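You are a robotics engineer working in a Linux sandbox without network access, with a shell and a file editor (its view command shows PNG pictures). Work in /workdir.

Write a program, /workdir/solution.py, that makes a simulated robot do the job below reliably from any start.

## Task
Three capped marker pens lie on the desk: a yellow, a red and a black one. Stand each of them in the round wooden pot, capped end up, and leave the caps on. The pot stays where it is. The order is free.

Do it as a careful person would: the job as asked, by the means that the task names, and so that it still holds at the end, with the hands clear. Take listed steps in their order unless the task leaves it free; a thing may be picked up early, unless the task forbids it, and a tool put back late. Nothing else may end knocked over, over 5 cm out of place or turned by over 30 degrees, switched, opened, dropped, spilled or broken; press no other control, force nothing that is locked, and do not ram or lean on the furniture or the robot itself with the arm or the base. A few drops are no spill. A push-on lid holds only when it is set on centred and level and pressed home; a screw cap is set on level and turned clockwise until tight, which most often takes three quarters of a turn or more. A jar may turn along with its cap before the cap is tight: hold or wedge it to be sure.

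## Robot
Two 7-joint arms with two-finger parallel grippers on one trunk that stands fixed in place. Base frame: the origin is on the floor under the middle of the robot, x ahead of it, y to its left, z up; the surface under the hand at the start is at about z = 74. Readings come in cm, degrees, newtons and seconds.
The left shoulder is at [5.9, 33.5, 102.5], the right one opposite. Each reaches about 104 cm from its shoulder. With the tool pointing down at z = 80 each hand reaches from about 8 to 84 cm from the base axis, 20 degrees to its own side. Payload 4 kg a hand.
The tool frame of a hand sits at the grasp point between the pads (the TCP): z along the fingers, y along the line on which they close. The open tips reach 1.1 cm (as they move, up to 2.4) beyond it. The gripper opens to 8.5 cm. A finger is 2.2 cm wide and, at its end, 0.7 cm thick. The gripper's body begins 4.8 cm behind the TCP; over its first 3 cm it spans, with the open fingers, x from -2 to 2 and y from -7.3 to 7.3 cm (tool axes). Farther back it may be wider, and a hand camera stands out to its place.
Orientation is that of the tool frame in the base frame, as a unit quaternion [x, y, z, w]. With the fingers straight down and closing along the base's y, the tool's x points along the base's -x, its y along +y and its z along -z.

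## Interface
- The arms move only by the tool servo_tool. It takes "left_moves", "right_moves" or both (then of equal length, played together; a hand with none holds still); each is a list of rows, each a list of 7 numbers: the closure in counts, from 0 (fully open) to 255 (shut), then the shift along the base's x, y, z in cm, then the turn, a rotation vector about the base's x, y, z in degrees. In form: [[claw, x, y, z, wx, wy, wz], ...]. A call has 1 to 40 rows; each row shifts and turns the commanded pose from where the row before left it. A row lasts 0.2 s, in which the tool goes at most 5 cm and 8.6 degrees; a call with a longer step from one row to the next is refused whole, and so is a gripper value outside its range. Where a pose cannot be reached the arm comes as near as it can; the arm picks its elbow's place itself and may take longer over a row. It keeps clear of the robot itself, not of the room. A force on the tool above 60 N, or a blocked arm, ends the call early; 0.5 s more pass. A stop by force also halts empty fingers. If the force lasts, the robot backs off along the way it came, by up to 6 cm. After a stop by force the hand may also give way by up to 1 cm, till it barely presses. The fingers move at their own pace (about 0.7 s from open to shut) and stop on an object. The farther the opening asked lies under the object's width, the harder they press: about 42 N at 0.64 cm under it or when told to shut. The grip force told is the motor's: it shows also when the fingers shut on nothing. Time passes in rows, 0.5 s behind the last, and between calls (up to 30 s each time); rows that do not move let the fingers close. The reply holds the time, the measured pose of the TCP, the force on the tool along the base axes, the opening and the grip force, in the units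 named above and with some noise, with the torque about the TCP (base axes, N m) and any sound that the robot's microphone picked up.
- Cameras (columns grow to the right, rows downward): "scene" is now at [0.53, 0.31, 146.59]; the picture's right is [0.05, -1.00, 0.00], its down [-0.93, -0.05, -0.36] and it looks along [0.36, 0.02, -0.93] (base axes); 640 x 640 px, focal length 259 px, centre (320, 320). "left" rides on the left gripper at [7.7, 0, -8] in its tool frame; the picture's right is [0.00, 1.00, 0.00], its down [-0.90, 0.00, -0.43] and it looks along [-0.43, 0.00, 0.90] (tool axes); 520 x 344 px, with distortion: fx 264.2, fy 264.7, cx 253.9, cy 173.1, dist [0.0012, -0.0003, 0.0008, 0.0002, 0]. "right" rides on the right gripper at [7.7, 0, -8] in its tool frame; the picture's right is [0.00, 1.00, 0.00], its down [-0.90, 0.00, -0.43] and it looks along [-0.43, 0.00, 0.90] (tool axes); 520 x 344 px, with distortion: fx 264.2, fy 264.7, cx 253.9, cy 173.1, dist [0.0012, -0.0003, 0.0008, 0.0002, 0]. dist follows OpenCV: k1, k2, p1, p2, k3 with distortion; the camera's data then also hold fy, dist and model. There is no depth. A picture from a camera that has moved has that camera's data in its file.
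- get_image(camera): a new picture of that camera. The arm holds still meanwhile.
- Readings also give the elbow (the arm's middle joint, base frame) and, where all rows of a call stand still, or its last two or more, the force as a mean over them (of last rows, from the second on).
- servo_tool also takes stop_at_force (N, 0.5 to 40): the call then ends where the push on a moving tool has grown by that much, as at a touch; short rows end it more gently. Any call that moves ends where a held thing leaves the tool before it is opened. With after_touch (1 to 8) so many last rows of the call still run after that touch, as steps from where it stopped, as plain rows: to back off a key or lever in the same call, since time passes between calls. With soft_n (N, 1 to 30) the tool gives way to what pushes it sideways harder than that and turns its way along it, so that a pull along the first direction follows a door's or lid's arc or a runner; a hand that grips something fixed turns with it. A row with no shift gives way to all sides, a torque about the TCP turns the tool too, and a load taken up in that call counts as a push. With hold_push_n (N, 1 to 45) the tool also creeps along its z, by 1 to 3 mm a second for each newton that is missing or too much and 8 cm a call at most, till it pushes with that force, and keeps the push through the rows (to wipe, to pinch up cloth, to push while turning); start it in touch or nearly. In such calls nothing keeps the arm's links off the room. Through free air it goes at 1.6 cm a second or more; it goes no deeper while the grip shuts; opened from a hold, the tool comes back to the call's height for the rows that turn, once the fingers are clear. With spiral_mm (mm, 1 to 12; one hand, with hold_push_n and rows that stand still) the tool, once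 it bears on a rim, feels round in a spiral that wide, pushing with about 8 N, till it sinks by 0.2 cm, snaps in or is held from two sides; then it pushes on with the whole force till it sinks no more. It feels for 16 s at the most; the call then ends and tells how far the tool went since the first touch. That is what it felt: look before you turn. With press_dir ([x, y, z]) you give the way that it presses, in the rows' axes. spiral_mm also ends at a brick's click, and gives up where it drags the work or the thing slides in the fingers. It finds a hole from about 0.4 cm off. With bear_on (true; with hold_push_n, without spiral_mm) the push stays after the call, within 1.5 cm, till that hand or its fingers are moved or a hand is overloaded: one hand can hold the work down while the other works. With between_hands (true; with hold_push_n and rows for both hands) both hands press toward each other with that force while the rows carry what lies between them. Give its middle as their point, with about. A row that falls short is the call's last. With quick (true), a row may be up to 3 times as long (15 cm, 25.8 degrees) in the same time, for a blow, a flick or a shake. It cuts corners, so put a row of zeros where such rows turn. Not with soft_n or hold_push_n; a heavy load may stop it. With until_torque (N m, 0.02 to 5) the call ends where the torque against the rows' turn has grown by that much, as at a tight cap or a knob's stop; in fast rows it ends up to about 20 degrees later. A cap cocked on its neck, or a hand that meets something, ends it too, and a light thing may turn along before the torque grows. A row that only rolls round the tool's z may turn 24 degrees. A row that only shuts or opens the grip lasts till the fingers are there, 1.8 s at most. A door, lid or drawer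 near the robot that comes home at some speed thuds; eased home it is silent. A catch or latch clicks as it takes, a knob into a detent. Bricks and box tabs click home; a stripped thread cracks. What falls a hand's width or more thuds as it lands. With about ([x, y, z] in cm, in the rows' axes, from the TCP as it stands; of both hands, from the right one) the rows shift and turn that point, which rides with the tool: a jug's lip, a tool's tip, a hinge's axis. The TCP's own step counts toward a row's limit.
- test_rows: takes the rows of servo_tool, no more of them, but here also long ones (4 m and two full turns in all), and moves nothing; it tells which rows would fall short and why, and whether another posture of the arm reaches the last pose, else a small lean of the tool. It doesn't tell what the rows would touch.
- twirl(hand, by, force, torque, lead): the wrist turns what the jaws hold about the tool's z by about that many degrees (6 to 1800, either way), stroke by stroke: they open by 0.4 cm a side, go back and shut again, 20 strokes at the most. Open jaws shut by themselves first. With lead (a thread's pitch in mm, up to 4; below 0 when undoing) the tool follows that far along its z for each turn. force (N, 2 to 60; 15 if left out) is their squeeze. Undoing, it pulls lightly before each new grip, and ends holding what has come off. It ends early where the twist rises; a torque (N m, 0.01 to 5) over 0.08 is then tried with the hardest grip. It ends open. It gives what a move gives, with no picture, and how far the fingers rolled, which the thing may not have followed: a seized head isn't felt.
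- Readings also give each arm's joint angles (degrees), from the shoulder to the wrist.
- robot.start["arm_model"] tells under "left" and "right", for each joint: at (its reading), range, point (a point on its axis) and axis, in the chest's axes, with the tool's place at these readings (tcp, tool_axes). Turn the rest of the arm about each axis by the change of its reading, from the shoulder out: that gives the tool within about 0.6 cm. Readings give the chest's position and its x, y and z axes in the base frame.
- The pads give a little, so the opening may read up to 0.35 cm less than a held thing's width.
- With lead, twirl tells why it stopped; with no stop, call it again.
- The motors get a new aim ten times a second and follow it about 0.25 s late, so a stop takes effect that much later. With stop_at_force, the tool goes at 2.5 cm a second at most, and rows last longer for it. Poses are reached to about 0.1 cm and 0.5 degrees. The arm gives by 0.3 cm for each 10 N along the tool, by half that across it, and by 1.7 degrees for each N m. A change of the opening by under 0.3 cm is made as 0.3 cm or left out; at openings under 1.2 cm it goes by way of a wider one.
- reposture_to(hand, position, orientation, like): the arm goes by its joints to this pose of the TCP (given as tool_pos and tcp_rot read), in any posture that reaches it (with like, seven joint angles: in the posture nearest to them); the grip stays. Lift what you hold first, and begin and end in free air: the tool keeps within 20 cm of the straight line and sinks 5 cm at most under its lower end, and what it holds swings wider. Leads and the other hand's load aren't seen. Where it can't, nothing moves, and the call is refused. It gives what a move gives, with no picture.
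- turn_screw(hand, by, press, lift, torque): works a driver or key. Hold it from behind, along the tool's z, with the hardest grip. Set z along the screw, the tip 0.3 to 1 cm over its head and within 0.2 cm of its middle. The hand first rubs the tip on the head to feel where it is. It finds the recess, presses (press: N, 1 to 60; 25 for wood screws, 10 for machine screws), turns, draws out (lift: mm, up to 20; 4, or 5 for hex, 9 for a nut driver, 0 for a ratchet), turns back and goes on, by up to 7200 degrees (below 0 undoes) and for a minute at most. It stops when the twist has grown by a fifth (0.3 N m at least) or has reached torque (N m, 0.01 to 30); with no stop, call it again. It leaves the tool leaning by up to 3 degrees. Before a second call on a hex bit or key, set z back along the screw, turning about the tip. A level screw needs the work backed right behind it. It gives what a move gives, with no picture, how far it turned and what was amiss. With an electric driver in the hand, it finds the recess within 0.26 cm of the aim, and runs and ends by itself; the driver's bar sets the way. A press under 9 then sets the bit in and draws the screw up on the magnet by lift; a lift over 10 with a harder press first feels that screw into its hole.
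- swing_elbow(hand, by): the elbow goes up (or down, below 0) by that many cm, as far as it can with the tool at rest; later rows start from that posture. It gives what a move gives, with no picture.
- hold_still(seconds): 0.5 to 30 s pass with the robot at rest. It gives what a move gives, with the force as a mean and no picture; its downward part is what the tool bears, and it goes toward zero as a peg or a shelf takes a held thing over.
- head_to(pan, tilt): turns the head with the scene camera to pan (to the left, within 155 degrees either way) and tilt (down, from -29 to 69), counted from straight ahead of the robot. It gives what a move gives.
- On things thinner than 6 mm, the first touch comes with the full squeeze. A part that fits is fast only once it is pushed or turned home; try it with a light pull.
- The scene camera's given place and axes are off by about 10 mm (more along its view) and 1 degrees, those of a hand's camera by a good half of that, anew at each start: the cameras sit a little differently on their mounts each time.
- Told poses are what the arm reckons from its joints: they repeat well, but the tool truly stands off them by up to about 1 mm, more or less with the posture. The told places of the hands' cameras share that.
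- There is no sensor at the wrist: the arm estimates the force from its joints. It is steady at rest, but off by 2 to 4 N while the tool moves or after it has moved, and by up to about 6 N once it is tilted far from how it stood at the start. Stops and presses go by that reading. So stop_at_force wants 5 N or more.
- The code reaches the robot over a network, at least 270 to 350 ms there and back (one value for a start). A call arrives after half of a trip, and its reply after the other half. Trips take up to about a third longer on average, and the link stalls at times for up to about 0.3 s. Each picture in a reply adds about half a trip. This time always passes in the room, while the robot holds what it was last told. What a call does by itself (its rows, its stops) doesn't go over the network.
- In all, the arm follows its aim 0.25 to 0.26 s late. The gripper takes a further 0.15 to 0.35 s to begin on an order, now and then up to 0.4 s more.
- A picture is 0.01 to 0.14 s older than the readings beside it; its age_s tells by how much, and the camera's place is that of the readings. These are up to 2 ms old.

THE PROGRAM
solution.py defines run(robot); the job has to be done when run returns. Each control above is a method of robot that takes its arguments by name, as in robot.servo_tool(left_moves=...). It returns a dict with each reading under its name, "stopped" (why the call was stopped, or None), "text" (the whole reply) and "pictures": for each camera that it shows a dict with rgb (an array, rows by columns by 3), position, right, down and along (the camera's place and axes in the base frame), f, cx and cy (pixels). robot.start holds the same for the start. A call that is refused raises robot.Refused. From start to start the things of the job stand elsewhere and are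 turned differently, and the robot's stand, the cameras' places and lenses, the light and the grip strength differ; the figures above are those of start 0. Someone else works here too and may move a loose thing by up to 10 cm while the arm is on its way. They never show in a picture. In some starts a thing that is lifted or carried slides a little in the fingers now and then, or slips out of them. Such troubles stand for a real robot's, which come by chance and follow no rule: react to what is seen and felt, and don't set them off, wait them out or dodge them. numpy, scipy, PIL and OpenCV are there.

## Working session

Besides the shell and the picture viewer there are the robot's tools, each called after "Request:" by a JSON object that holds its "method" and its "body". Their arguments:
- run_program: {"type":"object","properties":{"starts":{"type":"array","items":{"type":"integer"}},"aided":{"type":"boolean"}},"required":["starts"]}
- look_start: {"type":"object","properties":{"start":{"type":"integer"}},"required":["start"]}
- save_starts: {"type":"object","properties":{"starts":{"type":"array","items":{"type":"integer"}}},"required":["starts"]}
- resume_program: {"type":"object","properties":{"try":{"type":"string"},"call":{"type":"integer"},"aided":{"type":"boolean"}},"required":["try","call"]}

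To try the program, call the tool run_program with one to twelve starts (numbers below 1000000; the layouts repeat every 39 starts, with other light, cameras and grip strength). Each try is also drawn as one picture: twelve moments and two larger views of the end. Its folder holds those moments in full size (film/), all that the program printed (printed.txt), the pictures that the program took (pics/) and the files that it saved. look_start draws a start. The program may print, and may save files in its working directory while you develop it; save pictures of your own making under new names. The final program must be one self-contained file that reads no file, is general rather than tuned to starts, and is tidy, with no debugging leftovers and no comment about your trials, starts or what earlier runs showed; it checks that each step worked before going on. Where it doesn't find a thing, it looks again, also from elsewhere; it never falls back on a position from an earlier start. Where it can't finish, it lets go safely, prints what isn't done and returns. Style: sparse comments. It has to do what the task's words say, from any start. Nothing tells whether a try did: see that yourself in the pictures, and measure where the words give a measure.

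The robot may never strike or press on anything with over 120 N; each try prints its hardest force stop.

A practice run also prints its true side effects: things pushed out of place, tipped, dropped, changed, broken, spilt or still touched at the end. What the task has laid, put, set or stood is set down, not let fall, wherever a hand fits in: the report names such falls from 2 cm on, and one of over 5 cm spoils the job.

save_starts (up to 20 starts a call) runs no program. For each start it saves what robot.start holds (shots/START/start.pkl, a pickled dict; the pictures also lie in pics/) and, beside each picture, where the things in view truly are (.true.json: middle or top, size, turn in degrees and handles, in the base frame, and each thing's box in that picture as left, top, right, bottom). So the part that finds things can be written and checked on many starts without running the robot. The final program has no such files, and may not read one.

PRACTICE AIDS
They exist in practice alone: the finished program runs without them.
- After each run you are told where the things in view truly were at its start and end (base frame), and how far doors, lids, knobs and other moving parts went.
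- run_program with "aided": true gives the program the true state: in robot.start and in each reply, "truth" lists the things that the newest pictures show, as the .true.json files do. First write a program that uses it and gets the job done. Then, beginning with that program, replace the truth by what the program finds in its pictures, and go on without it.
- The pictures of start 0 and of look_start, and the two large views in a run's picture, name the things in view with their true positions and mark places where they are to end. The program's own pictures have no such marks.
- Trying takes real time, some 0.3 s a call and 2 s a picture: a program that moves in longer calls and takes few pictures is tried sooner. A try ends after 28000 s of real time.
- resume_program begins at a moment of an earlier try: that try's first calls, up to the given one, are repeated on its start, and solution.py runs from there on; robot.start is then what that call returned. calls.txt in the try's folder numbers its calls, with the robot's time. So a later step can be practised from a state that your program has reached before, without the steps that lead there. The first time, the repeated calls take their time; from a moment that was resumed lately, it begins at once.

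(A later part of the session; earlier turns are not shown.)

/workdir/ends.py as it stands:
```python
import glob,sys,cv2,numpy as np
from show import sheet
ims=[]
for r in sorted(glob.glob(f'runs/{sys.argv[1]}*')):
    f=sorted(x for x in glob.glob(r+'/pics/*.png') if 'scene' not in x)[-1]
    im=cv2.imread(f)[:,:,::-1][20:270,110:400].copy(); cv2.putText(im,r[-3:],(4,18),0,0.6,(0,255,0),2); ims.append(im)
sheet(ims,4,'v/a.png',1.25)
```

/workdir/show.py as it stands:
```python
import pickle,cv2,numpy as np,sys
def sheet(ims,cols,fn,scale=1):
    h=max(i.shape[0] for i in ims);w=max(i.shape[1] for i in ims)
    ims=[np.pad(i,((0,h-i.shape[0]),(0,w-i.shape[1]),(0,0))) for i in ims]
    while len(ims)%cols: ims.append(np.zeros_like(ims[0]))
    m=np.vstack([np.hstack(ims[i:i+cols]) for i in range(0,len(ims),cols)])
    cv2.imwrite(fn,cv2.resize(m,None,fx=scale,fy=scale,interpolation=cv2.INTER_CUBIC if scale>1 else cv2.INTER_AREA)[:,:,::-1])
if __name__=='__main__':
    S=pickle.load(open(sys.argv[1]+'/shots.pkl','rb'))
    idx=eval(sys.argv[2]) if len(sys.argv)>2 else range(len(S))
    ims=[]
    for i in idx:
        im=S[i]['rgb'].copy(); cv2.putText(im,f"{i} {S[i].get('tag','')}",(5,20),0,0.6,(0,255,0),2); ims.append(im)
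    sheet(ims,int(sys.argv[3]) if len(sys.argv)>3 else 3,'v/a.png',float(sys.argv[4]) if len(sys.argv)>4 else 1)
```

Request:
{"method": "run_program", "body": {"starts": [512,513,514,515,516,517,518,519,520,521,522,523], "aided": false}}

```text
start 512: the program ran to its end; ended at 348 s after 153 calls; force stops 0; side effects: none; picture: runs/025_start512/film.png
truly, at the start (base frame, cm): marker pen middle [45.0, 15.9, 74.7], turned 0.0 degrees; marker pen middle [45.8, -15.5, 74.7], turned -1.0 degrees; marker pen middle [35.9, -20.6, 74.7], turned 0.0 degrees; tablet computer middle [65.7, 12.7, 84.1], turned -89.0 degrees; marker cap middle [45.0, 10.0, 74.8], turned 0.0 degrees; burl pen pot middle [51.2, 0.0, 79.1], turned -3.0 degrees; computer mouse middle [52.4, -34.1, 76.5], turned -150.0 degrees; marker cap middle [45.7, -21.4, 74.8], turned -1.0 degrees; mouse mat middle [48.4, -32.6, 74.1], turned -4.0 degrees; marker cap middle [35.9, -26.5, 74.8], turned 0.0 degrees; far screen middle [81.2, 31.7, 113.6], turned -74.0 degrees; headphones middle [49.1, 51.5, 78.6], turned -160.0 degrees; near screen middle [81.7, -23.5, 113.6], turned -103.0 degrees; mug middle [67.8, 43.2, 80.8], turned -55.0 degrees; audio interface gain knob middle [76.1, -9.0, 78.2], turned to 0.0 degrees (shut 0.0, open 270.0); interface lead middle [70.8, -10.3, 74.5]
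truly, at the end (base frame, cm): marker pen middle [53.4, -1.5, 81.2], turned -165.0 degrees; marker pen middle [48.9, -1.5, 81.3], turned -162.0 degrees; marker pen middle [51.9, 2.7, 81.3], turned 167.0 degrees; headphones middle [49.1, 51.5, 78.6], turned -160.0 degrees; computer mouse middle [52.4, -34.1, 76.5], turned -150.0 degrees; mouse mat middle [48.4, -32.6, 74.1], turned -4.0 degrees; little desk lamp middle [69.8, 61.0, 101.7], turned 0.0 degrees; mug middle [67.8, 43.2, 80.8], turned -55.0 degrees; far screen middle [81.2, 31.7, 113.6], turned -74.0 degrees
truly, parts that move: audio interface gain knob turns from 0 (shut) to 270 (open) degrees: 0 at the start, 0 to 0 on the way, 0 at the end; audio interface monitor knob turns from 0 (shut) to 270 (open) degrees: 135 at the start, 135 to 135 on the way, 135 at the end; audio interface phantom switch turns from 0 (shut) to 50 (open) degrees: -0 at the start, -0 to -0 on the way, -0 at the end; far screen power button slides from 0 (shut) to 2 (open) mm: -0 at the start, -0 to -0 on the way, -0 at the end
all three pens stand in the pot

start 513: the program ran to its end; ended at 360 s after 149 calls; force stops 0; side effects: none; picture: runs/025_start513/film.png
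truly, at the start (base frame, cm): marker pen middle [40.0, 15.9, 74.7], turned 0.0 degrees; pen pot top [39.9, -1.3, 75.2], turned -177.0 degrees; marker pen middle [40.8, -15.5, 74.7], turned -1.0 degrees; marker pen middle [30.9, -20.6, 74.7], turned 0.0 degrees; tablet computer middle [60.7, 12.7, 84.1], turned -89.0 degrees; computer mouse middle [47.4, -34.1, 76.5], turned -150.0 degrees; marker cap middle [40.7, -21.4, 74.8], turned -1.0 degrees; mouse mat middle [43.4, -32.6, 74.1], turned -4.0 degrees; marker cap middle [40.0, 10.0, 74.8], turned 0.0 degrees; burl pen pot middle [39.9, -1.3, 79.1], turned -177.0 degrees; marker cap middle [30.9, -26.5, 74.8], turned 0.0 degrees; audio interface monitor knob middle [71.1, -21.0, 78.2], turned to 135.0 degrees (shut 0.0, open 270.0); toy elephant middle [75.4, -18.4, 84.7], turned -70.0 degrees; near screen middle [76.7, -23.5, 113.6], turned -103.0 degrees; far screen middle [76.2, 31.7, 113.6], turned -74.0 degrees; audio interface phantom switch middle [70.6, -13.5, 78.0], turned to -0.0 degrees (shut 0.0, open 50.0)
truly, at the end (base frame, cm): marker pen middle [42.3, -2.6, 81.3], turned -158.0 degrees; pen pot top [39.9, -1.3, 75.2], turned -177.0 degrees; marker pen middle [40.2, 1.4, 81.2], turned -149.0 degrees; marker pen middle [38.3, -3.6, 81.3], turned -176.0 degrees; headphones middle [44.1, 51.5, 78.6], turned -160.0 degrees; computer mouse middle [47.4, -34.1, 76.5], turned -150.0 degrees; mouse mat middle [43.4, -32.6, 74.1], turned -4.0 degrees; little desk lamp middle [64.8, 61.0, 101.7], turned 0.0 degrees; mug middle [62.8, 43.2, 80.8], turned -55.0 degrees; far screen middle [76.2, 31.7, 113.6], turned -74.0 degrees; marker cap middle [37.7, -5.0, 87.0], turned -176.0 degrees; near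 screen middle [76.7, -23.5, 113.6], turned -103.0 degrees; marker cap middle [43.5, -3.6, 86.9], turned -158.0 degrees; three-way outlet splitter middle [65.2, -51.9, 75.4], turned 8.0 degrees; marker cap middle [40.7, 3.0, 86.9], turned -149.0 degrees
truly, parts that move: audio interface monitor knob turns from 0 (shut) to 270 (open) degrees: 135 at the start, 135 to 135 on the way, 135 at the end; audio interface phantom switch turns from 0 (shut) to 50 (open) degrees: -0 at the start, -0 to -0 on the way, -0 at the end; audio interface gain knob turns from 0 (shut) to 270 (open) degrees: 0 at the start, 0 to 0 on the way, 0 at the end
all three pens stand in the pot

start 514: the program ran to its end; ended at 356 s after 146 calls; force stops 0; side effects: none; picture: runs/025_start514/film.png
truly, at the start (base frame, cm): marker pen middle [40.0, 15.9, 74.7], turned 0.0 degrees; pen pot top [45.1, -0.7, 75.2], turned 1.0 degrees; marker pen middle [40.8, -15.5, 74.7], turned -1.0 degrees; marker pen middle [30.9, -20.6, 74.7], turned 0.0 degrees; tablet computer middle [60.7, 12.7, 84.1], turned -89.0 degrees; burl pen pot middle [45.1, -0.7, 79.1], turned 1.0 degrees; marker cap middle [40.0, 10.0, 74.8], turned 0.0 degrees; computer mouse middle [47.4, -34.1, 76.5], turned -150.0 degrees; marker cap middle [40.7, -21.4, 74.8], turned -1.0 degrees; mouse mat middle [43.4, -32.6, 74.1], turned -4.0 degrees; marker cap middle [30.9, -26.5, 74.8], turned 0.0 degrees; near screen middle [76.7, -23.5, 113.6], turned -103.0 degrees; toy elephant middle [75.4, -18.4, 84.7], turned -70.0 degrees; audio interface monitor knob middle [71.1, -21.0, 78.2], turned to 135.0 degrees (shut 0.0, open 270.0); audio interface gain knob middle [71.1, -9.0, 78.2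], turned to 0.0 degrees (shut 0.0, open 270.0); far screen middle [76.2, 31.7, 113.6], turned -74.0 degrees
truly, at the end (base frame, cm): marker pen middle [46.9, -2.6, 81.2], turned -161.0 degrees; pen pot top [45.1, -0.7, 75.2], turned 1.0 degrees; marker pen middle [46.0, 1.8, 81.3], turned -164.0 degrees; headphones middle [44.1, 51.5, 78.6], turned -160.0 degrees; computer mouse middle [47.4, -34.1, 76.5], turned -150.0 degrees; mouse mat middle [43.4, -32.6, 74.1], turned -4.0 degrees; little desk lamp middle [64.8, 61.0, 101.7], turned 0.0 degrees; mug middle [62.8, 43.2, 80.8], turned -55.0 degrees; far screen middle [76.2, 31.7, 113.6], turned -74.0 degrees; near screen middle [76.7, -23.5, 113.6], turned -103.0 degrees; marker cap middle [42.2, -3.7, 87.0], turned 178.0 degrees; marker cap middle [47.9, -4.2, 86.8], turned -161.0 degrees; three-way outlet splitter middle [65.2, -51.9, 75.4], turned 8.0 degrees
truly, parts that move: audio interface monitor knob turns from 0 (shut) to 270 (open) degrees: 135 at the start, 135 to 135 on the way, 135 at the end; audio interface gain knob turns from 0 (shut) to 270 (open) degrees: 0 at the start, 0 to 0 on the way, 0 at the end; audio interface phantom switch turns from 0 (shut) to 50 (open) degrees: -0 at the start, -0 to -0 on the way, -0 at the end
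all three pens stand in the pot

start 515: the program ran to its end; ended at 364 s after 142 calls; force stops 0; side effects: none; picture: runs/025_start515/film.png
truly, at the start (base frame, cm): marker pen middle [40.0, 20.9, 74.7], turned 0.0 degrees; marker pen middle [40.8, -10.5, 74.7], turned -1.0 degrees; marker pen middle [30.9, -15.6, 74.7], turned 0.0 degrees; computer mouse middle [47.4, -29.1, 76.5], turned -150.0 degrees; tablet computer middle [60.7, 17.7, 84.1], turned -89.0 degrees; mouse mat middle [43.4, -27.6, 74.1], turned -4.0 degrees; marker cap middle [40.7, -16.4, 74.8], turned -1.0 degrees; marker cap middle [40.0, 15.0, 74.8], turned 0.0 degrees; burl pen pot middle [52.5, -8.9, 79.1], turned 155.0 degrees; near screen middle [76.7, -18.5, 113.6], turned -103.0 degrees; marker cap middle [30.9, -21.5, 74.8], turned 0.0 degrees; toy elephant middle [75.4, -13.4, 84.7], turned -70.0 degrees; audio interface monitor knob middle [71.1, -16.0, 78.2], turned to 135.0 degrees (shut 0.0, open 270.0); three-way outlet splitter middle [65.2, -46.9, 75.4], turned 8.0 degrees; interface lead middle [65.8, -5.3, 74.5]; far screen middle [76.2, 36.7, 113.6], turned -74.0 degrees
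truly, at the end (base frame, cm): marker pen middle [53.1, -6.1, 81.3], turned 162.0 degrees; marker pen middle [53.2, -11.0, 81.1], turned -142.0 degrees; marker pen middle [49.9, -7.6, 81.3], turned -179.0 degrees; headphones middle [44.1, 56.5, 78.6], turned -160.0 degrees; computer mouse middle [47.4, -29.1, 76.5], turned -150.0 degrees; mouse mat middle [43.4, -27.6, 74.1], turned -4.0 degrees; mug middle [62.8, 48.2, 80.8], turned -55.0 degrees; far screen middle [76.2, 36.7, 113.6], turned -74.0 degrees; marker cap middle [53.4, -13.3, 86.5], turned -142.0 degrees; little desk lamp middle [64.8, 66.0, 101.7], turned 0.0 degrees; marker cap middle [48.8, -7.2, 87.1], turned -179.0 degrees; tablet computer middle [60.7, 17.7, 84.1], turned -89.0 degrees; three-way outlet splitter middle [65.2, -46.9, 75.4], turned 8.0 degrees
truly, parts that move: audio interface monitor knob turns from 0 (shut) to 270 (open) degrees: 135 at the start, 135 to 135 on the way, 135 at the end; audio interface gain knob turns from 0 (shut) to 270 (open) degrees: 0 at the start, 0 to 0 on the way, 0 at the end; audio interface phantom switch turns from 0 (shut) to 50 (open) degrees: -0 at the start, -0 to -0 on the way, -0 at the end
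all three pens stand in the pot

start 516: the program ran to its end; ended at 375 s after 152 calls; force stops 0; side effects: none; picture: runs/025_start516/film.png
truly, at the start (base frame, cm): marker pen middle [45.0, 10.9, 74.7], turned 0.0 degrees; marker pen middle [45.8, -20.5, 74.7], turned -1.0 degrees; marker pen middle [35.9, -25.6, 74.7], turned 0.0 degrees; computer mouse middle [52.4, -39.1, 76.5], turned -150.0 degrees; mouse mat middle [48.4, -37.6, 74.1], turned -4.0 degrees; marker cap middle [45.7, -26.4, 74.8], turned -1.0 degrees; marker cap middle [35.9, -31.5, 74.8], turned 0.0 degrees; tablet power button middle [69.2, 18.7, 94.1], slid to -0.0 (shut 0.0, open 0.1); burl pen pot middle [53.0, 0.0, 79.1], turned 0.0 degrees; marker cap middle [45.0, 5.0, 74.8], turned 0.0 degrees; tablet computer middle [65.7, 7.7, 84.1], turned -89.0 degrees; audio interface monitor knob middle [76.1, -26.0, 78.2], turned to 135.0 degrees (shut 0.0, open 270.0); toy elephant middle [80.4, -23.4, 84.7], turned -70.0 degrees; audio interface phantom switch middle [75.6, -18.5, 78.0], turned to -0.0 degrees (shut 0.0, open 50.0); near screen middle [81.7, -28.5, 113.6], turned -103.0 degrees; interface lead middle [70.8, -15.3, 74.5]
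truly, at the end (base frame, cm): marker pen middle [54.7, -2.2, 81.3], turned 171.0 degrees; marker pen middle [50.5, -1.1, 81.3], turned -171.0 degrees; marker pen middle [53.7, 2.8, 81.3], turned 163.0 degrees; headphones middle [49.1, 46.5, 78.6], turned -160.0 degrees; computer mouse middle [52.4, -39.1, 76.5], turned -150.0 degrees; mouse mat middle [48.4, -37.6, 74.1], turned -4.0 degrees; little desk lamp middle [69.8, 56.0, 101.7], turned 0.0 degrees; mug middle [67.8, 38.2, 80.8], turned -55.0 degrees; tablet power button middle [69.2, 18.7, 94.1], slid to -0.0 (shut 0.0, open 0.1)
truly, parts that move: tablet power button slides from 0 (shut) to 1 (open) mm: -0 at the start, -0 to -0 on the way, -0 at the end; audio interface monitor knob turns from 0 (shut) to 270 (open) degrees: 135 at the start, 135 to 135 on the way, 135 at the end; audio interface phantom switch turns from 0 (shut) to 50 (open) degrees: -0 at the start, -0 to -0 on the way, -0 at the end; audio interface gain knob turns from 0 (shut) to 270 (open) degrees: 0 at the start, 0 to 0 on the way, 0 at the end
all three pens stand in the pot

start 517: the program ran to its end; ended at 353 s after 151 calls; force stops 0; side effects: none; picture: runs/025_start517/film.png
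truly, at the start (base frame, cm): marker pen middle [40.0, 10.9, 74.7], turned 0.0 degrees; pen pot top [45.1, -6.6, 75.2], turned 179.0 degrees; marker pen middle [40.8, -20.5, 74.7], turned -1.0 degrees; marker pen middle [30.9, -25.6, 74.7], turned 0.0 degrees; tablet computer middle [60.7, 7.7, 84.1], turned -89.0 degrees; marker cap middle [40.7, -26.4, 74.8], turned -1.0 degrees; burl pen pot middle [45.1, -6.6, 79.1], turned 179.0 degrees; computer mouse middle [47.4, -39.1, 76.5], turned -150.0 degrees; marker cap middle [40.0, 5.0, 74.8], turned 0.0 degrees; mouse mat middle [43.4, -37.6, 74.1], turned -4.0 degrees; marker cap middle [30.9, -31.5, 74.8], turned 0.0 degrees; far screen middle [76.2, 26.7, 113.6], turned -74.0 degrees; near screen middle [76.7, -28.5, 113.6], turned -103.0 degrees; toy elephant middle [75.4, -23.4, 84.7], turned -70.0 degrees; audio interface monitor knob middle [71.1, -26.0, 78.2], turned to 135.0 degrees (shut 0.0, open 270.0); audio interface phantom switch middle [70.6, -18.5, 78.0], turned to -0.0 degrees (shut 0.0, open 50.0)
truly, at the end (base frame, cm): marker pen middle [47.4, -8.2, 81.3], turned 161.0 degrees; pen pot top [45.1, -6.6, 75.2], turned 179.0 degrees; marker pen middle [45.6, -3.9, 81.3], turned -151.0 degrees; headphones middle [44.1, 46.5, 78.6], turned -160.0 degrees; little desk lamp middle [64.8, 56.0, 101.7], turned 0.0 degrees; computer mouse middle [47.4, -39.1, 76.5], turned -150.0 degrees; mouse mat middle [43.4, -37.6, 74.1], turned -4.0 degrees; mug middle [62.8, 38.2, 80.8], turned -55.0 degrees; marker cap middle [42.1, -9.5, 87.0], turned 174.0 degrees; marker cap middle [48.3, -9.1, 87.1], turned 161.0 degrees; near screen middle [76.7, -28.5, 113.6], turned -103.0 degrees; far screen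 middle [76.2, 26.7, 113.6], turned -74.0 degrees
truly, parts that move: audio interface monitor knob turns from 0 (shut) to 270 (open) degrees: 135 at the start, 135 to 135 on the way, 135 at the end; audio interface phantom switch turns from 0 (shut) to 50 (open) degrees: -0 at the start, -0 to -0 on the way, -0 at the end; audio interface gain knob turns from 0 (shut) to 270 (open) degrees: 0 at the start, 0 to 0 on the way, 0 at the end
all three pens stand in the pot

start 518: the program ran to its end; ended at 351 s after 147 calls; force stops 0; side effects: none; picture: runs/025_start518/film.png
truly, at the start (base frame, cm): marker pen middle [40.0, 10.9, 74.7], turned 0.0 degrees; marker pen middle [40.8, -20.5, 74.7], turned -1.0 degrees; marker pen middle [30.9, -25.6, 74.7], turned 0.0 degrees; tablet computer middle [60.7, 7.7, 84.1], turned -89.0 degrees; computer mouse middle [47.4, -39.1, 76.5], turned -150.0 degrees; near screen middle [76.7, -28.5, 113.6], turned -103.0 degrees; mouse mat middle [43.4, -37.6, 74.1], turned -4.0 degrees; toy elephant middle [75.4, -23.4, 84.7], turned -70.0 degrees; marker cap middle [40.7, -26.4, 74.8], turned -1.0 degrees; audio interface monitor knob middle [71.1, -26.0, 78.2], turned to 135.0 degrees (shut 0.0, open 270.0); far screen middle [76.2, 26.7, 113.6], turned -74.0 degrees; audio interface phantom switch middle [70.6, -18.5, 78.0], turned to -0.0 degrees (shut 0.0, open 50.0); marker cap middle [30.9, -31.5, 74.8], turned 0.0 degrees; interface lead middle [65.8, -15.3, 74.5]; audio interface gain knob middle [71.1, -14.0, 78.2], turned to 0.0 degrees (shut 0.0, open 270.0); marker cap middle [40.0, 5.0, 74.8], turned 0.0 degrees
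truly, at the end (base frame, cm): marker pen middle [37.1, -7.0, 81.3], turned -158.0 degrees; marker pen middle [33.0, -8.0, 81.3], turned -145.0 degrees; marker pen middle [33.9, -3.1, 81.3], turned -171.0 degrees; headphones middle [44.1, 46.5, 78.6], turned -160.0 degrees; little desk lamp middle [64.8, 56.0, 101.7], turned 0.0 degrees; computer mouse middle [47.4, -39.1, 76.5], turned -150.0 degrees; mouse mat middle [43.4, -37.6, 74.1], turned -4.0 degrees; mug middle [62.8, 38.2, 80.8], turned -55.0 degrees; marker cap middle [32.4, -9.5, 87.0], turned -145.0 degrees; marker cap middle [38.3, -7.8, 87.0], turned -158.0 degrees; near screen middle [76.7, -28.5, 113.6], turned -103.0 degrees; far screen middle [76.2, 26.7, 113.6], turned -74.0 degrees
truly, parts that move: audio interface monitor knob turns from 0 (shut) to 270 (open) degrees: 135 at the start, 135 to 135 on the way, 135 at the end; audio interface phantom switch turns from 0 (shut) to 50 (open) degrees: -0 at the start, -0 to -0 on the way, -0 at the end; audio interface gain knob turns from 0 (shut) to 270 (open) degrees: 0 at the start, 0 to 0 on the way, 0 at the end
all three pens stand in the pot

start 519: the program ran to its end; ended at 468 s after 201 calls; force stops 0; side effects: none; picture: runs/025_start519/film.png
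truly, at the start (base frame, cm): marker pen middle [35.0, 20.9, 74.7], turned 0.0 degrees; pen pot top [43.0, 10.0, 75.2], turned 0.0 degrees; marker pen middle [35.8, -10.5, 74.7], turned -1.0 degrees; marker pen middle [25.9, -15.6, 74.7], turned 0.0 degrees; tablet power button middle [59.2, 28.7, 94.1], slid to -0.0 (shut 0.0, open 0.1); tablet computer middle [55.7, 17.7, 84.1], turned -89.0 degrees; far screen middle [71.2, 36.7, 113.6], turned -74.0 degrees; burl pen pot middle [43.0, 10.0, 79.1], turned 0.0 degrees; near screen middle [71.7, -18.5, 113.6], turned -103.0 degrees; marker cap middle [35.0, 15.0, 74.8], turned 0.0 degrees; computer mouse middle [42.4, -29.1, 76.5], turned -150.0 degrees; marker cap middle [35.7, -16.4, 74.8], turned -1.0 degrees; mouse mat middle [38.4, -27.6, 74.1], turned -4.0 degrees; marker cap middle [25.9, -21.5, 74.8], turned 0.0 degrees; toy elephant middle [70.4, -13.4, 84.7], turned -70.0 degrees; mug middle [57.8, 48.2, 80.8], turned -55.0 degrees
truly, at the end (base frame, cm): marker pen middle [41.0, 8.1, 81.3], turned 178.0 degrees; pen pot top [43.0, 10.0, 75.2], turned 0.0 degrees; marker pen middle [43.9, 12.6, 81.3], turned -163.0 degrees; tablet power button middle [59.2, 28.7, 94.1], slid to -0.0 (shut 0.0, open 0.1); headphones middle [39.1, 56.5, 78.6], turned -160.0 degrees; far screen middle [71.2, 36.7, 113.6], turned -74.0 degrees; mug middle [57.8, 48.2, 80.8], turned -55.0 degrees; computer mouse middle [42.4, -29.1, 76.5], turned -150.0 degrees; marker cap middle [44.5, 14.0, 87.0], turned -163.0 degrees; marker cap middle [39.1, 11.6, 87.0], turned -179.0 degrees; mouse mat middle [38.4, -27.6, 74.1], turned -4.0 degrees; tablet computer middle [55.7, 17.7, 84.1], turned -89.0 degrees; three-way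 outlet splitter middle [60.2, -46.9, 75.4], turned 8.0 degrees; marker cap middle [40.2, 6.8, 87.0], turned 178.0 degrees; near screen middle [71.7, -18.5, 113.6], turned -103.0 degrees; burl pen pot middle [43.0, 10.0, 79.1], turned 0.0 degrees
truly, parts that move: tablet power button slides from 0 (shut) to 1 (open) mm: -0 at the start, -0 to -0 on the way, -0 at the end; audio interface monitor knob turns from 0 (shut) to 270 (open) degrees: 135 at the start, 135 to 135 on the way, 135 at the end; audio interface phantom switch turns from 0 (shut) to 50 (open) degrees: -0 at the start, -0 to -0 on the way, -0 at the end; audio interface gain knob turns from 0 (shut) to 270 (open) degrees: 0 at the start, 0 to 0 on the way, 0 at the end
the black pen slipped out of the fingers; looking again
all three pens stand in the pot

start 520: the program ran to its end; ended at 355 s after 152 calls; force stops 0; side effects: none; picture: runs/025_start520/film.png
truly, at the start (base frame, cm): marker pen middle [45.0, 15.9, 74.7], turned 0.0 degrees; pen pot top [49.7, -1.0, 75.2], turned 171.0 degrees; marker pen middle [45.8, -15.5, 74.7], turned -1.0 degrees; marker pen middle [35.9, -20.6, 74.7], turned 0.0 degrees; burl pen pot middle [49.7, -1.0, 79.1], turned 171.0 degrees; marker cap middle [45.0, 10.0, 74.8], turned 0.0 degrees; tablet computer middle [65.7, 12.7, 84.1], turned -89.0 degrees; computer mouse middle [52.4, -34.1, 76.5], turned -150.0 degrees; mouse mat middle [48.4, -32.6, 74.1], turned -4.0 degrees; marker cap middle [45.7, -21.4, 74.8], turned -1.0 degrees; marker cap middle [35.9, -26.5, 74.8], turned 0.0 degrees; near screen middle [81.7, -23.5, 113.6], turned -103.0 degrees; toy elephant middle [80.4, -18.4, 84.7], turned -70.0 degrees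; audio interface monitor knob middle [76.1, -21.0, 78.2], turned to 135.0 degrees (shut 0.0, open 270.0); far screen middle [81.2, 31.7, 113.6], turned -74.0 degrees; interface lead middle [70.8, -10.3, 74.5]
truly, at the end (base frame, cm): marker pen middle [51.7, -2.8, 81.3], turned -177.0 degrees; pen pot top [49.7, -1.0, 75.2], turned 171.0 degrees; marker pen middle [47.5, -2.7, 81.3], turned -157.0 degrees; marker pen middle [50.6, 1.6, 81.3], turned 166.0 degrees; headphones middle [49.1, 51.5, 78.6], turned -160.0 degrees; computer mouse middle [52.4, -34.1, 76.5], turned -150.0 degrees; mouse mat middle [48.4, -32.6, 74.1], turned -4.0 degrees; little desk lamp middle [69.8, 61.0, 101.7], turned 0.0 degrees; mug middle [67.8, 43.2, 80.8], turned -55.0 degrees; far screen middle [81.2, 31.7, 113.6], turned -74.0 degrees; marker cap middle [46.5, -3.7, 87.0], turned -157.0 degrees
truly, parts that move: audio interface monitor knob turns from 0 (shut) to 270 (open) degrees: 135 at the start, 135 to 135 on the way, 135 at the end; audio interface phantom switch turns from 0 (shut) to 50 (open) degrees: -0 at the start, -0 to -0 on the way, -0 at the end; audio interface gain knob turns from 0 (shut) to 270 (open) degrees: 0 at the start, 0 to 0 on the way, 0 at the end; far screen power button slides from 0 (shut) to 2 (open) mm: -0 at the start, -0 to -0 on the way, -0 at the end
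all three pens stand in the pot

start 521: the program ran to its end; ended at 446 s after 183 calls; force stops 0; side effects: none; picture: runs/025_start521/film.png
truly, at the start (base frame, cm): marker pen middle [40.0, 20.9, 74.7], turned 0.0 degrees; pen pot top [48.0, 10.0, 75.2], turned 0.0 degrees; marker pen middle [40.8, -10.5, 74.7], turned -1.0 degrees; marker pen middle [30.9, -15.6, 74.7], turned 0.0 degrees; tablet power button middle [64.2, 28.7, 94.1], slid to -0.0 (shut 0.0, open 0.1); tablet computer middle [60.7, 17.7, 84.1], turned -89.0 degrees; near screen middle [76.7, -18.5, 113.6], turned -103.0 degrees; computer mouse middle [47.4, -29.1, 76.5], turned -150.0 degrees; marker cap middle [40.7, -16.4, 74.8], turned -1.0 degrees; toy elephant middle [75.4, -13.4, 84.7], turned -70.0 degrees; mouse mat middle [43.4, -27.6, 74.1], turned -4.0 degrees; audio interface monitor knob middle [71.1, -16.0, 78.2], turned to 135.0 degrees (shut 0.0, open 270.0); burl pen pot middle [48.0, 10.0, 79.1], turned 0.0 degrees; far screen middle [76.2, 36.7, 113.6], turned -74.0 degrees; audio interface phantom switch middle [70.6, -8.5, 78.0], turned to -0.0 degrees (shut 0.0, open 50.0); interface lead middle [65.8, -5.3, 74.5]
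truly, at the end (base frame, cm): marker pen middle [49.7, 7.7, 81.3], turned 166.0 degrees; pen pot top [48.0, 10.0, 75.2], turned 0.0 degrees; marker pen middle [48.8, 12.7, 81.3], turned -170.0 degrees; tablet power button middle [64.2, 28.7, 94.1], slid to -0.0 (shut 0.0, open 0.1); headphones middle [44.1, 56.5, 78.6], turned -160.0 degrees; computer mouse middle [47.4, -29.1, 76.5], turned -150.0 degrees; marker cap middle [49.4, 13.9, 87.1], turned -170.0 degrees; mouse mat middle [43.4, -27.6, 74.1], turned -4.0 degrees; mug middle [62.8, 48.2, 80.8], turned -55.0 degrees; far screen middle [76.2, 36.7, 113.6], turned -74.0 degrees; little desk lamp middle [64.8, 66.0, 101.7], turned 0.0 degrees; marker cap middle [44.9, 7.0, 86.9], turned -167.0 degrees; tablet computer middle [60.7, 17.7, 84.1], turned -89.0 degrees; marker cap middle [50.2, 6.5, 87.0], turned 166.0 degrees; three-way outlet splitter middle [65.2, -46.9, 75.4], turned 8.0 degrees
truly, parts that move: tablet power button slides from 0 (shut) to 1 (open) mm: -0 at the start, -0 to -0 on the way, -0 at the end; audio interface monitor knob turns from 0 (shut) to 270 (open) degrees: 135 at the start, 135 to 135 on the way, 135 at the end; audio interface phantom switch turns from 0 (shut) to 50 (open) degrees: -0 at the start, -0 to -0 on the way, -0 at the end; audio interface gain knob turns from 0 (shut) to 270 (open) degrees: 0 at the start, 0 to 0 on the way, 0 at the end
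all three pens stand in the pot

start 522: the program ran to its end; ended at 404 s after 178 calls; force stops 0; side effects: none; picture: runs/025_start522/film.png
truly, at the start (base frame, cm): marker pen middle [45.0, 15.9, 74.7], turned 0.0 degrees; marker pen middle [45.8, -15.5, 74.7], turned -1.0 degrees; marker pen middle [35.9, -20.6, 74.7], turned 0.0 degrees; tablet computer middle [65.7, 12.7, 84.1], turned -89.0 degrees; burl pen pot middle [53.0, 5.0, 79.1], turned 0.0 degrees; marker cap middle [45.0, 10.0, 74.8], turned 0.0 degrees; computer mouse middle [52.4, -34.1, 76.5], turned -150.0 degrees; marker cap middle [45.7, -21.4, 74.8], turned -1.0 degrees; mouse mat middle [48.4, -32.6, 74.1], turned -4.0 degrees; marker cap middle [35.9, -26.5, 74.8], turned 0.0 degrees; headphones middle [49.1, 51.5, 78.6], turned -160.0 degrees; far screen middle [81.2, 31.7, 113.6], turned -74.0 degrees; mug middle [67.8, 43.2, 80.8], turned -55.0 degrees; near screen middle [81.7, -23.5, 113.6], turned -103.0 degrees; toy elephant middle [80.4, -18.4, 84.7], turned -70.0 degrees; audio interface monitor knob middle [76.1, -21.0, 78.2], turned to 135.0 degrees (shut 0.0, open 270.0)
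truly, at the end (base frame, cm): marker pen middle [51.1, 7.1, 81.3], turned 167.0 degrees; marker pen middle [50.7, 3.6, 81.3], turned -172.0 degrees; marker pen middle [54.4, 7.4, 81.3], turned 154.0 degrees; headphones middle [49.1, 51.5, 78.6], turned -160.0 degrees; computer mouse middle [52.4, -34.1, 76.5], turned -150.0 degrees; mouse mat middle [48.4, -32.6, 74.1], turned -4.0 degrees; little desk lamp middle [69.8, 61.0, 101.7], turned 0.0 degrees; mug middle [67.8, 43.2, 80.8], turned -55.0 degrees; marker cap middle [50.0, 7.8, 87.1], turned 167.0 degrees; marker cap middle [55.0, 8.7, 87.0], turned 154.0 degrees; far screen middle [81.2, 31.7, 113.6], turned -74.0 degrees
truly, parts that move: audio interface monitor knob turns from 0 (shut) to 270 (open) degrees: 135 at the start, 135 to 135 on the way, 135 at the end; audio interface phantom switch turns from 0 (shut) to 50 (open) degrees: -0 at the start, -0 to -0 on the way, -0 at the end; audio interface gain knob turns from 0 (shut) to 270 (open) degrees: 0 at the start, 0 to 0 on the way, 0 at the end
the yellow pen slipped out of the fingers; looking again
all three pens stand in the pot

start 523: the program ran to its end; ended at 382 s after 151 calls; force stops 0; side effects: none; picture: runs/025_start523/film.png
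truly, at the start (base frame, cm): marker pen middle [35.0, 10.9, 74.7], turned 0.0 degrees; pen pot top [43.0, 0.0, 75.2], turned 0.0 degrees; marker pen middle [35.8, -20.5, 74.7], turned -1.0 degrees; marker pen middle [25.9, -25.6, 74.7], turned 0.0 degrees; tablet computer middle [55.7, 7.7, 84.1], turned -89.0 degrees; toy elephant middle [70.4, -23.4, 84.7], turned -70.0 degrees; near screen middle [71.7, -28.5, 113.6], turned -103.0 degrees; burl pen pot middle [43.0, 0.0, 79.1], turned 0.0 degrees; audio interface monitor knob middle [66.1, -26.0, 78.2], turned to 135.0 degrees (shut 0.0, open 270.0); computer mouse middle [42.4, -39.1, 76.5], turned -150.0 degrees; audio interface phantom switch middle [65.6, -18.5, 78.0], turned to -0.0 degrees (shut 0.0, open 50.0); far screen middle [71.2, 26.7, 113.6], turned -74.0 degrees; mouse mat middle [38.4, -37.6, 74.1], turned -4.0 degrees; marker cap middle [35.0, 5.0, 74.8], turned 0.0 degrees; marker cap middle [35.7, -26.4, 74.8], turned -1.0 degrees; audio interface gain knob middle [66.1, -14.0, 78.2], turned to 0.0 degrees (shut 0.0, open 270.0)
truly, at the end (base frame, cm): pen pot top [43.0, 0.0, 75.2], turned 0.0 degrees; marker pen middle [44.0, 2.6, 81.3], turned -170.0 degrees; marker pen middle [44.1, -2.1, 81.1], turned 179.0 degrees; little desk lamp middle [59.8, 56.0, 101.7], turned 0.0 degrees; headphones middle [39.1, 46.5, 78.6], turned -160.0 degrees; computer mouse middle [42.4, -39.1, 76.5], turned -150.0 degrees; mug middle [57.8, 38.2, 80.8], turned -55.0 degrees; mouse mat middle [38.4, -37.6, 74.1], turned -4.0 degrees; near screen middle [71.7, -28.5, 113.6], turned -103.0 degrees; far screen middle [71.2, 26.7, 113.6], turned -74.0 degrees; three-way outlet splitter middle [60.2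, -56.9, 75.4], turned 8.0 degrees; toy elephant middle [70.4, -23.4, 84.7], turned -70.0 degrees; marker cap middle [44.6, 3.9, 87.0], turned -170.0 degrees; audio interface monitor knob middle [66.1, -26.0, 78.2], turned to 135.0 degrees (shut 0.0, open 270.0)
truly, parts that move: audio interface monitor knob turns from 0 (shut) to 270 (open) degrees: 135 at the start, 135 to 135 on the way, 135 at the end; audio interface phantom switch turns from 0 (shut) to 50 (open) degrees: -0 at the start, -0 to -0 on the way, -0 at the end; audio interface gain knob turns from 0 (shut) to 270 (open) degrees: 0 at the start, 0 to 0 on the way, 0 at the end; far screen power button slides from 0 (shut) to 2 (open) mm: -0 at the start, -0 to -0 on the way, -0 at the end
all three pens stand in the pot
```

```bash
cd /workdir && python3 ends.py 025
```

```text
(no output)
```

View /workdir/v/a.png

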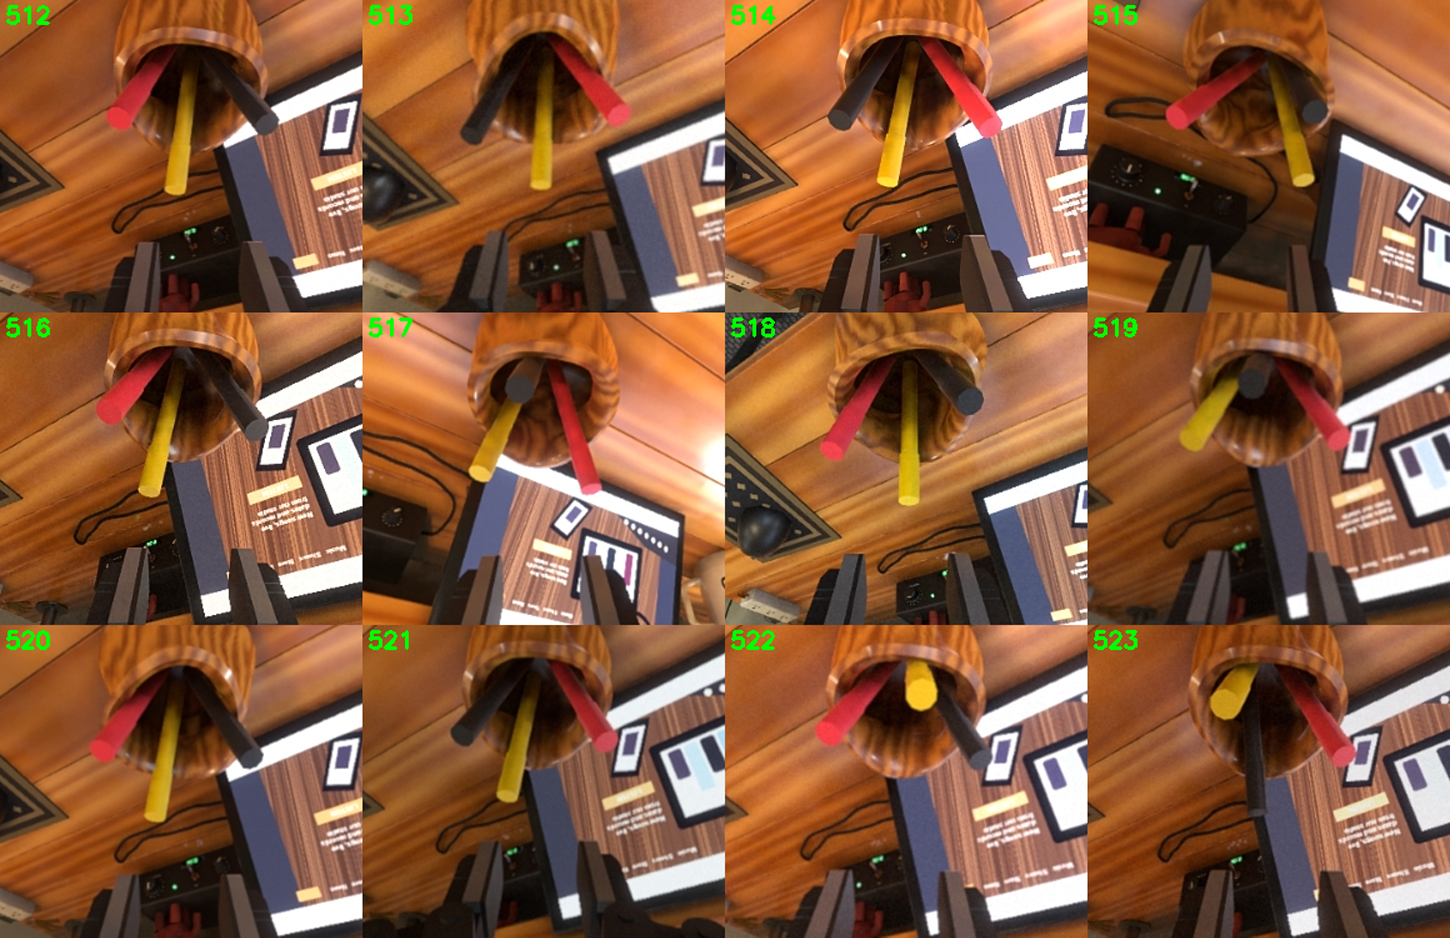

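```bash
cd /workdir && cmp solution.py cand_v3.py && python3 - <<'E'
import glob,cv2,numpy as np
f=sorted(x for x in glob.glob('runs/025_start523/pics/*.png') if 'scene' not in x)
ims=[]
for n in f[-2:]:
    im=cv2.imread(n).astype(float)[50:230,170:350]; im=np.uint8(255*(im/255)**0.55)
    ims.append(cv2.resize(im,None,fx=3.2,fy=3.2,interpolation=cv2.INTER_CUBIC))
cv2.imwrite('v/b.png',np.hstack(ims))
E
```

```text
(no output)
```

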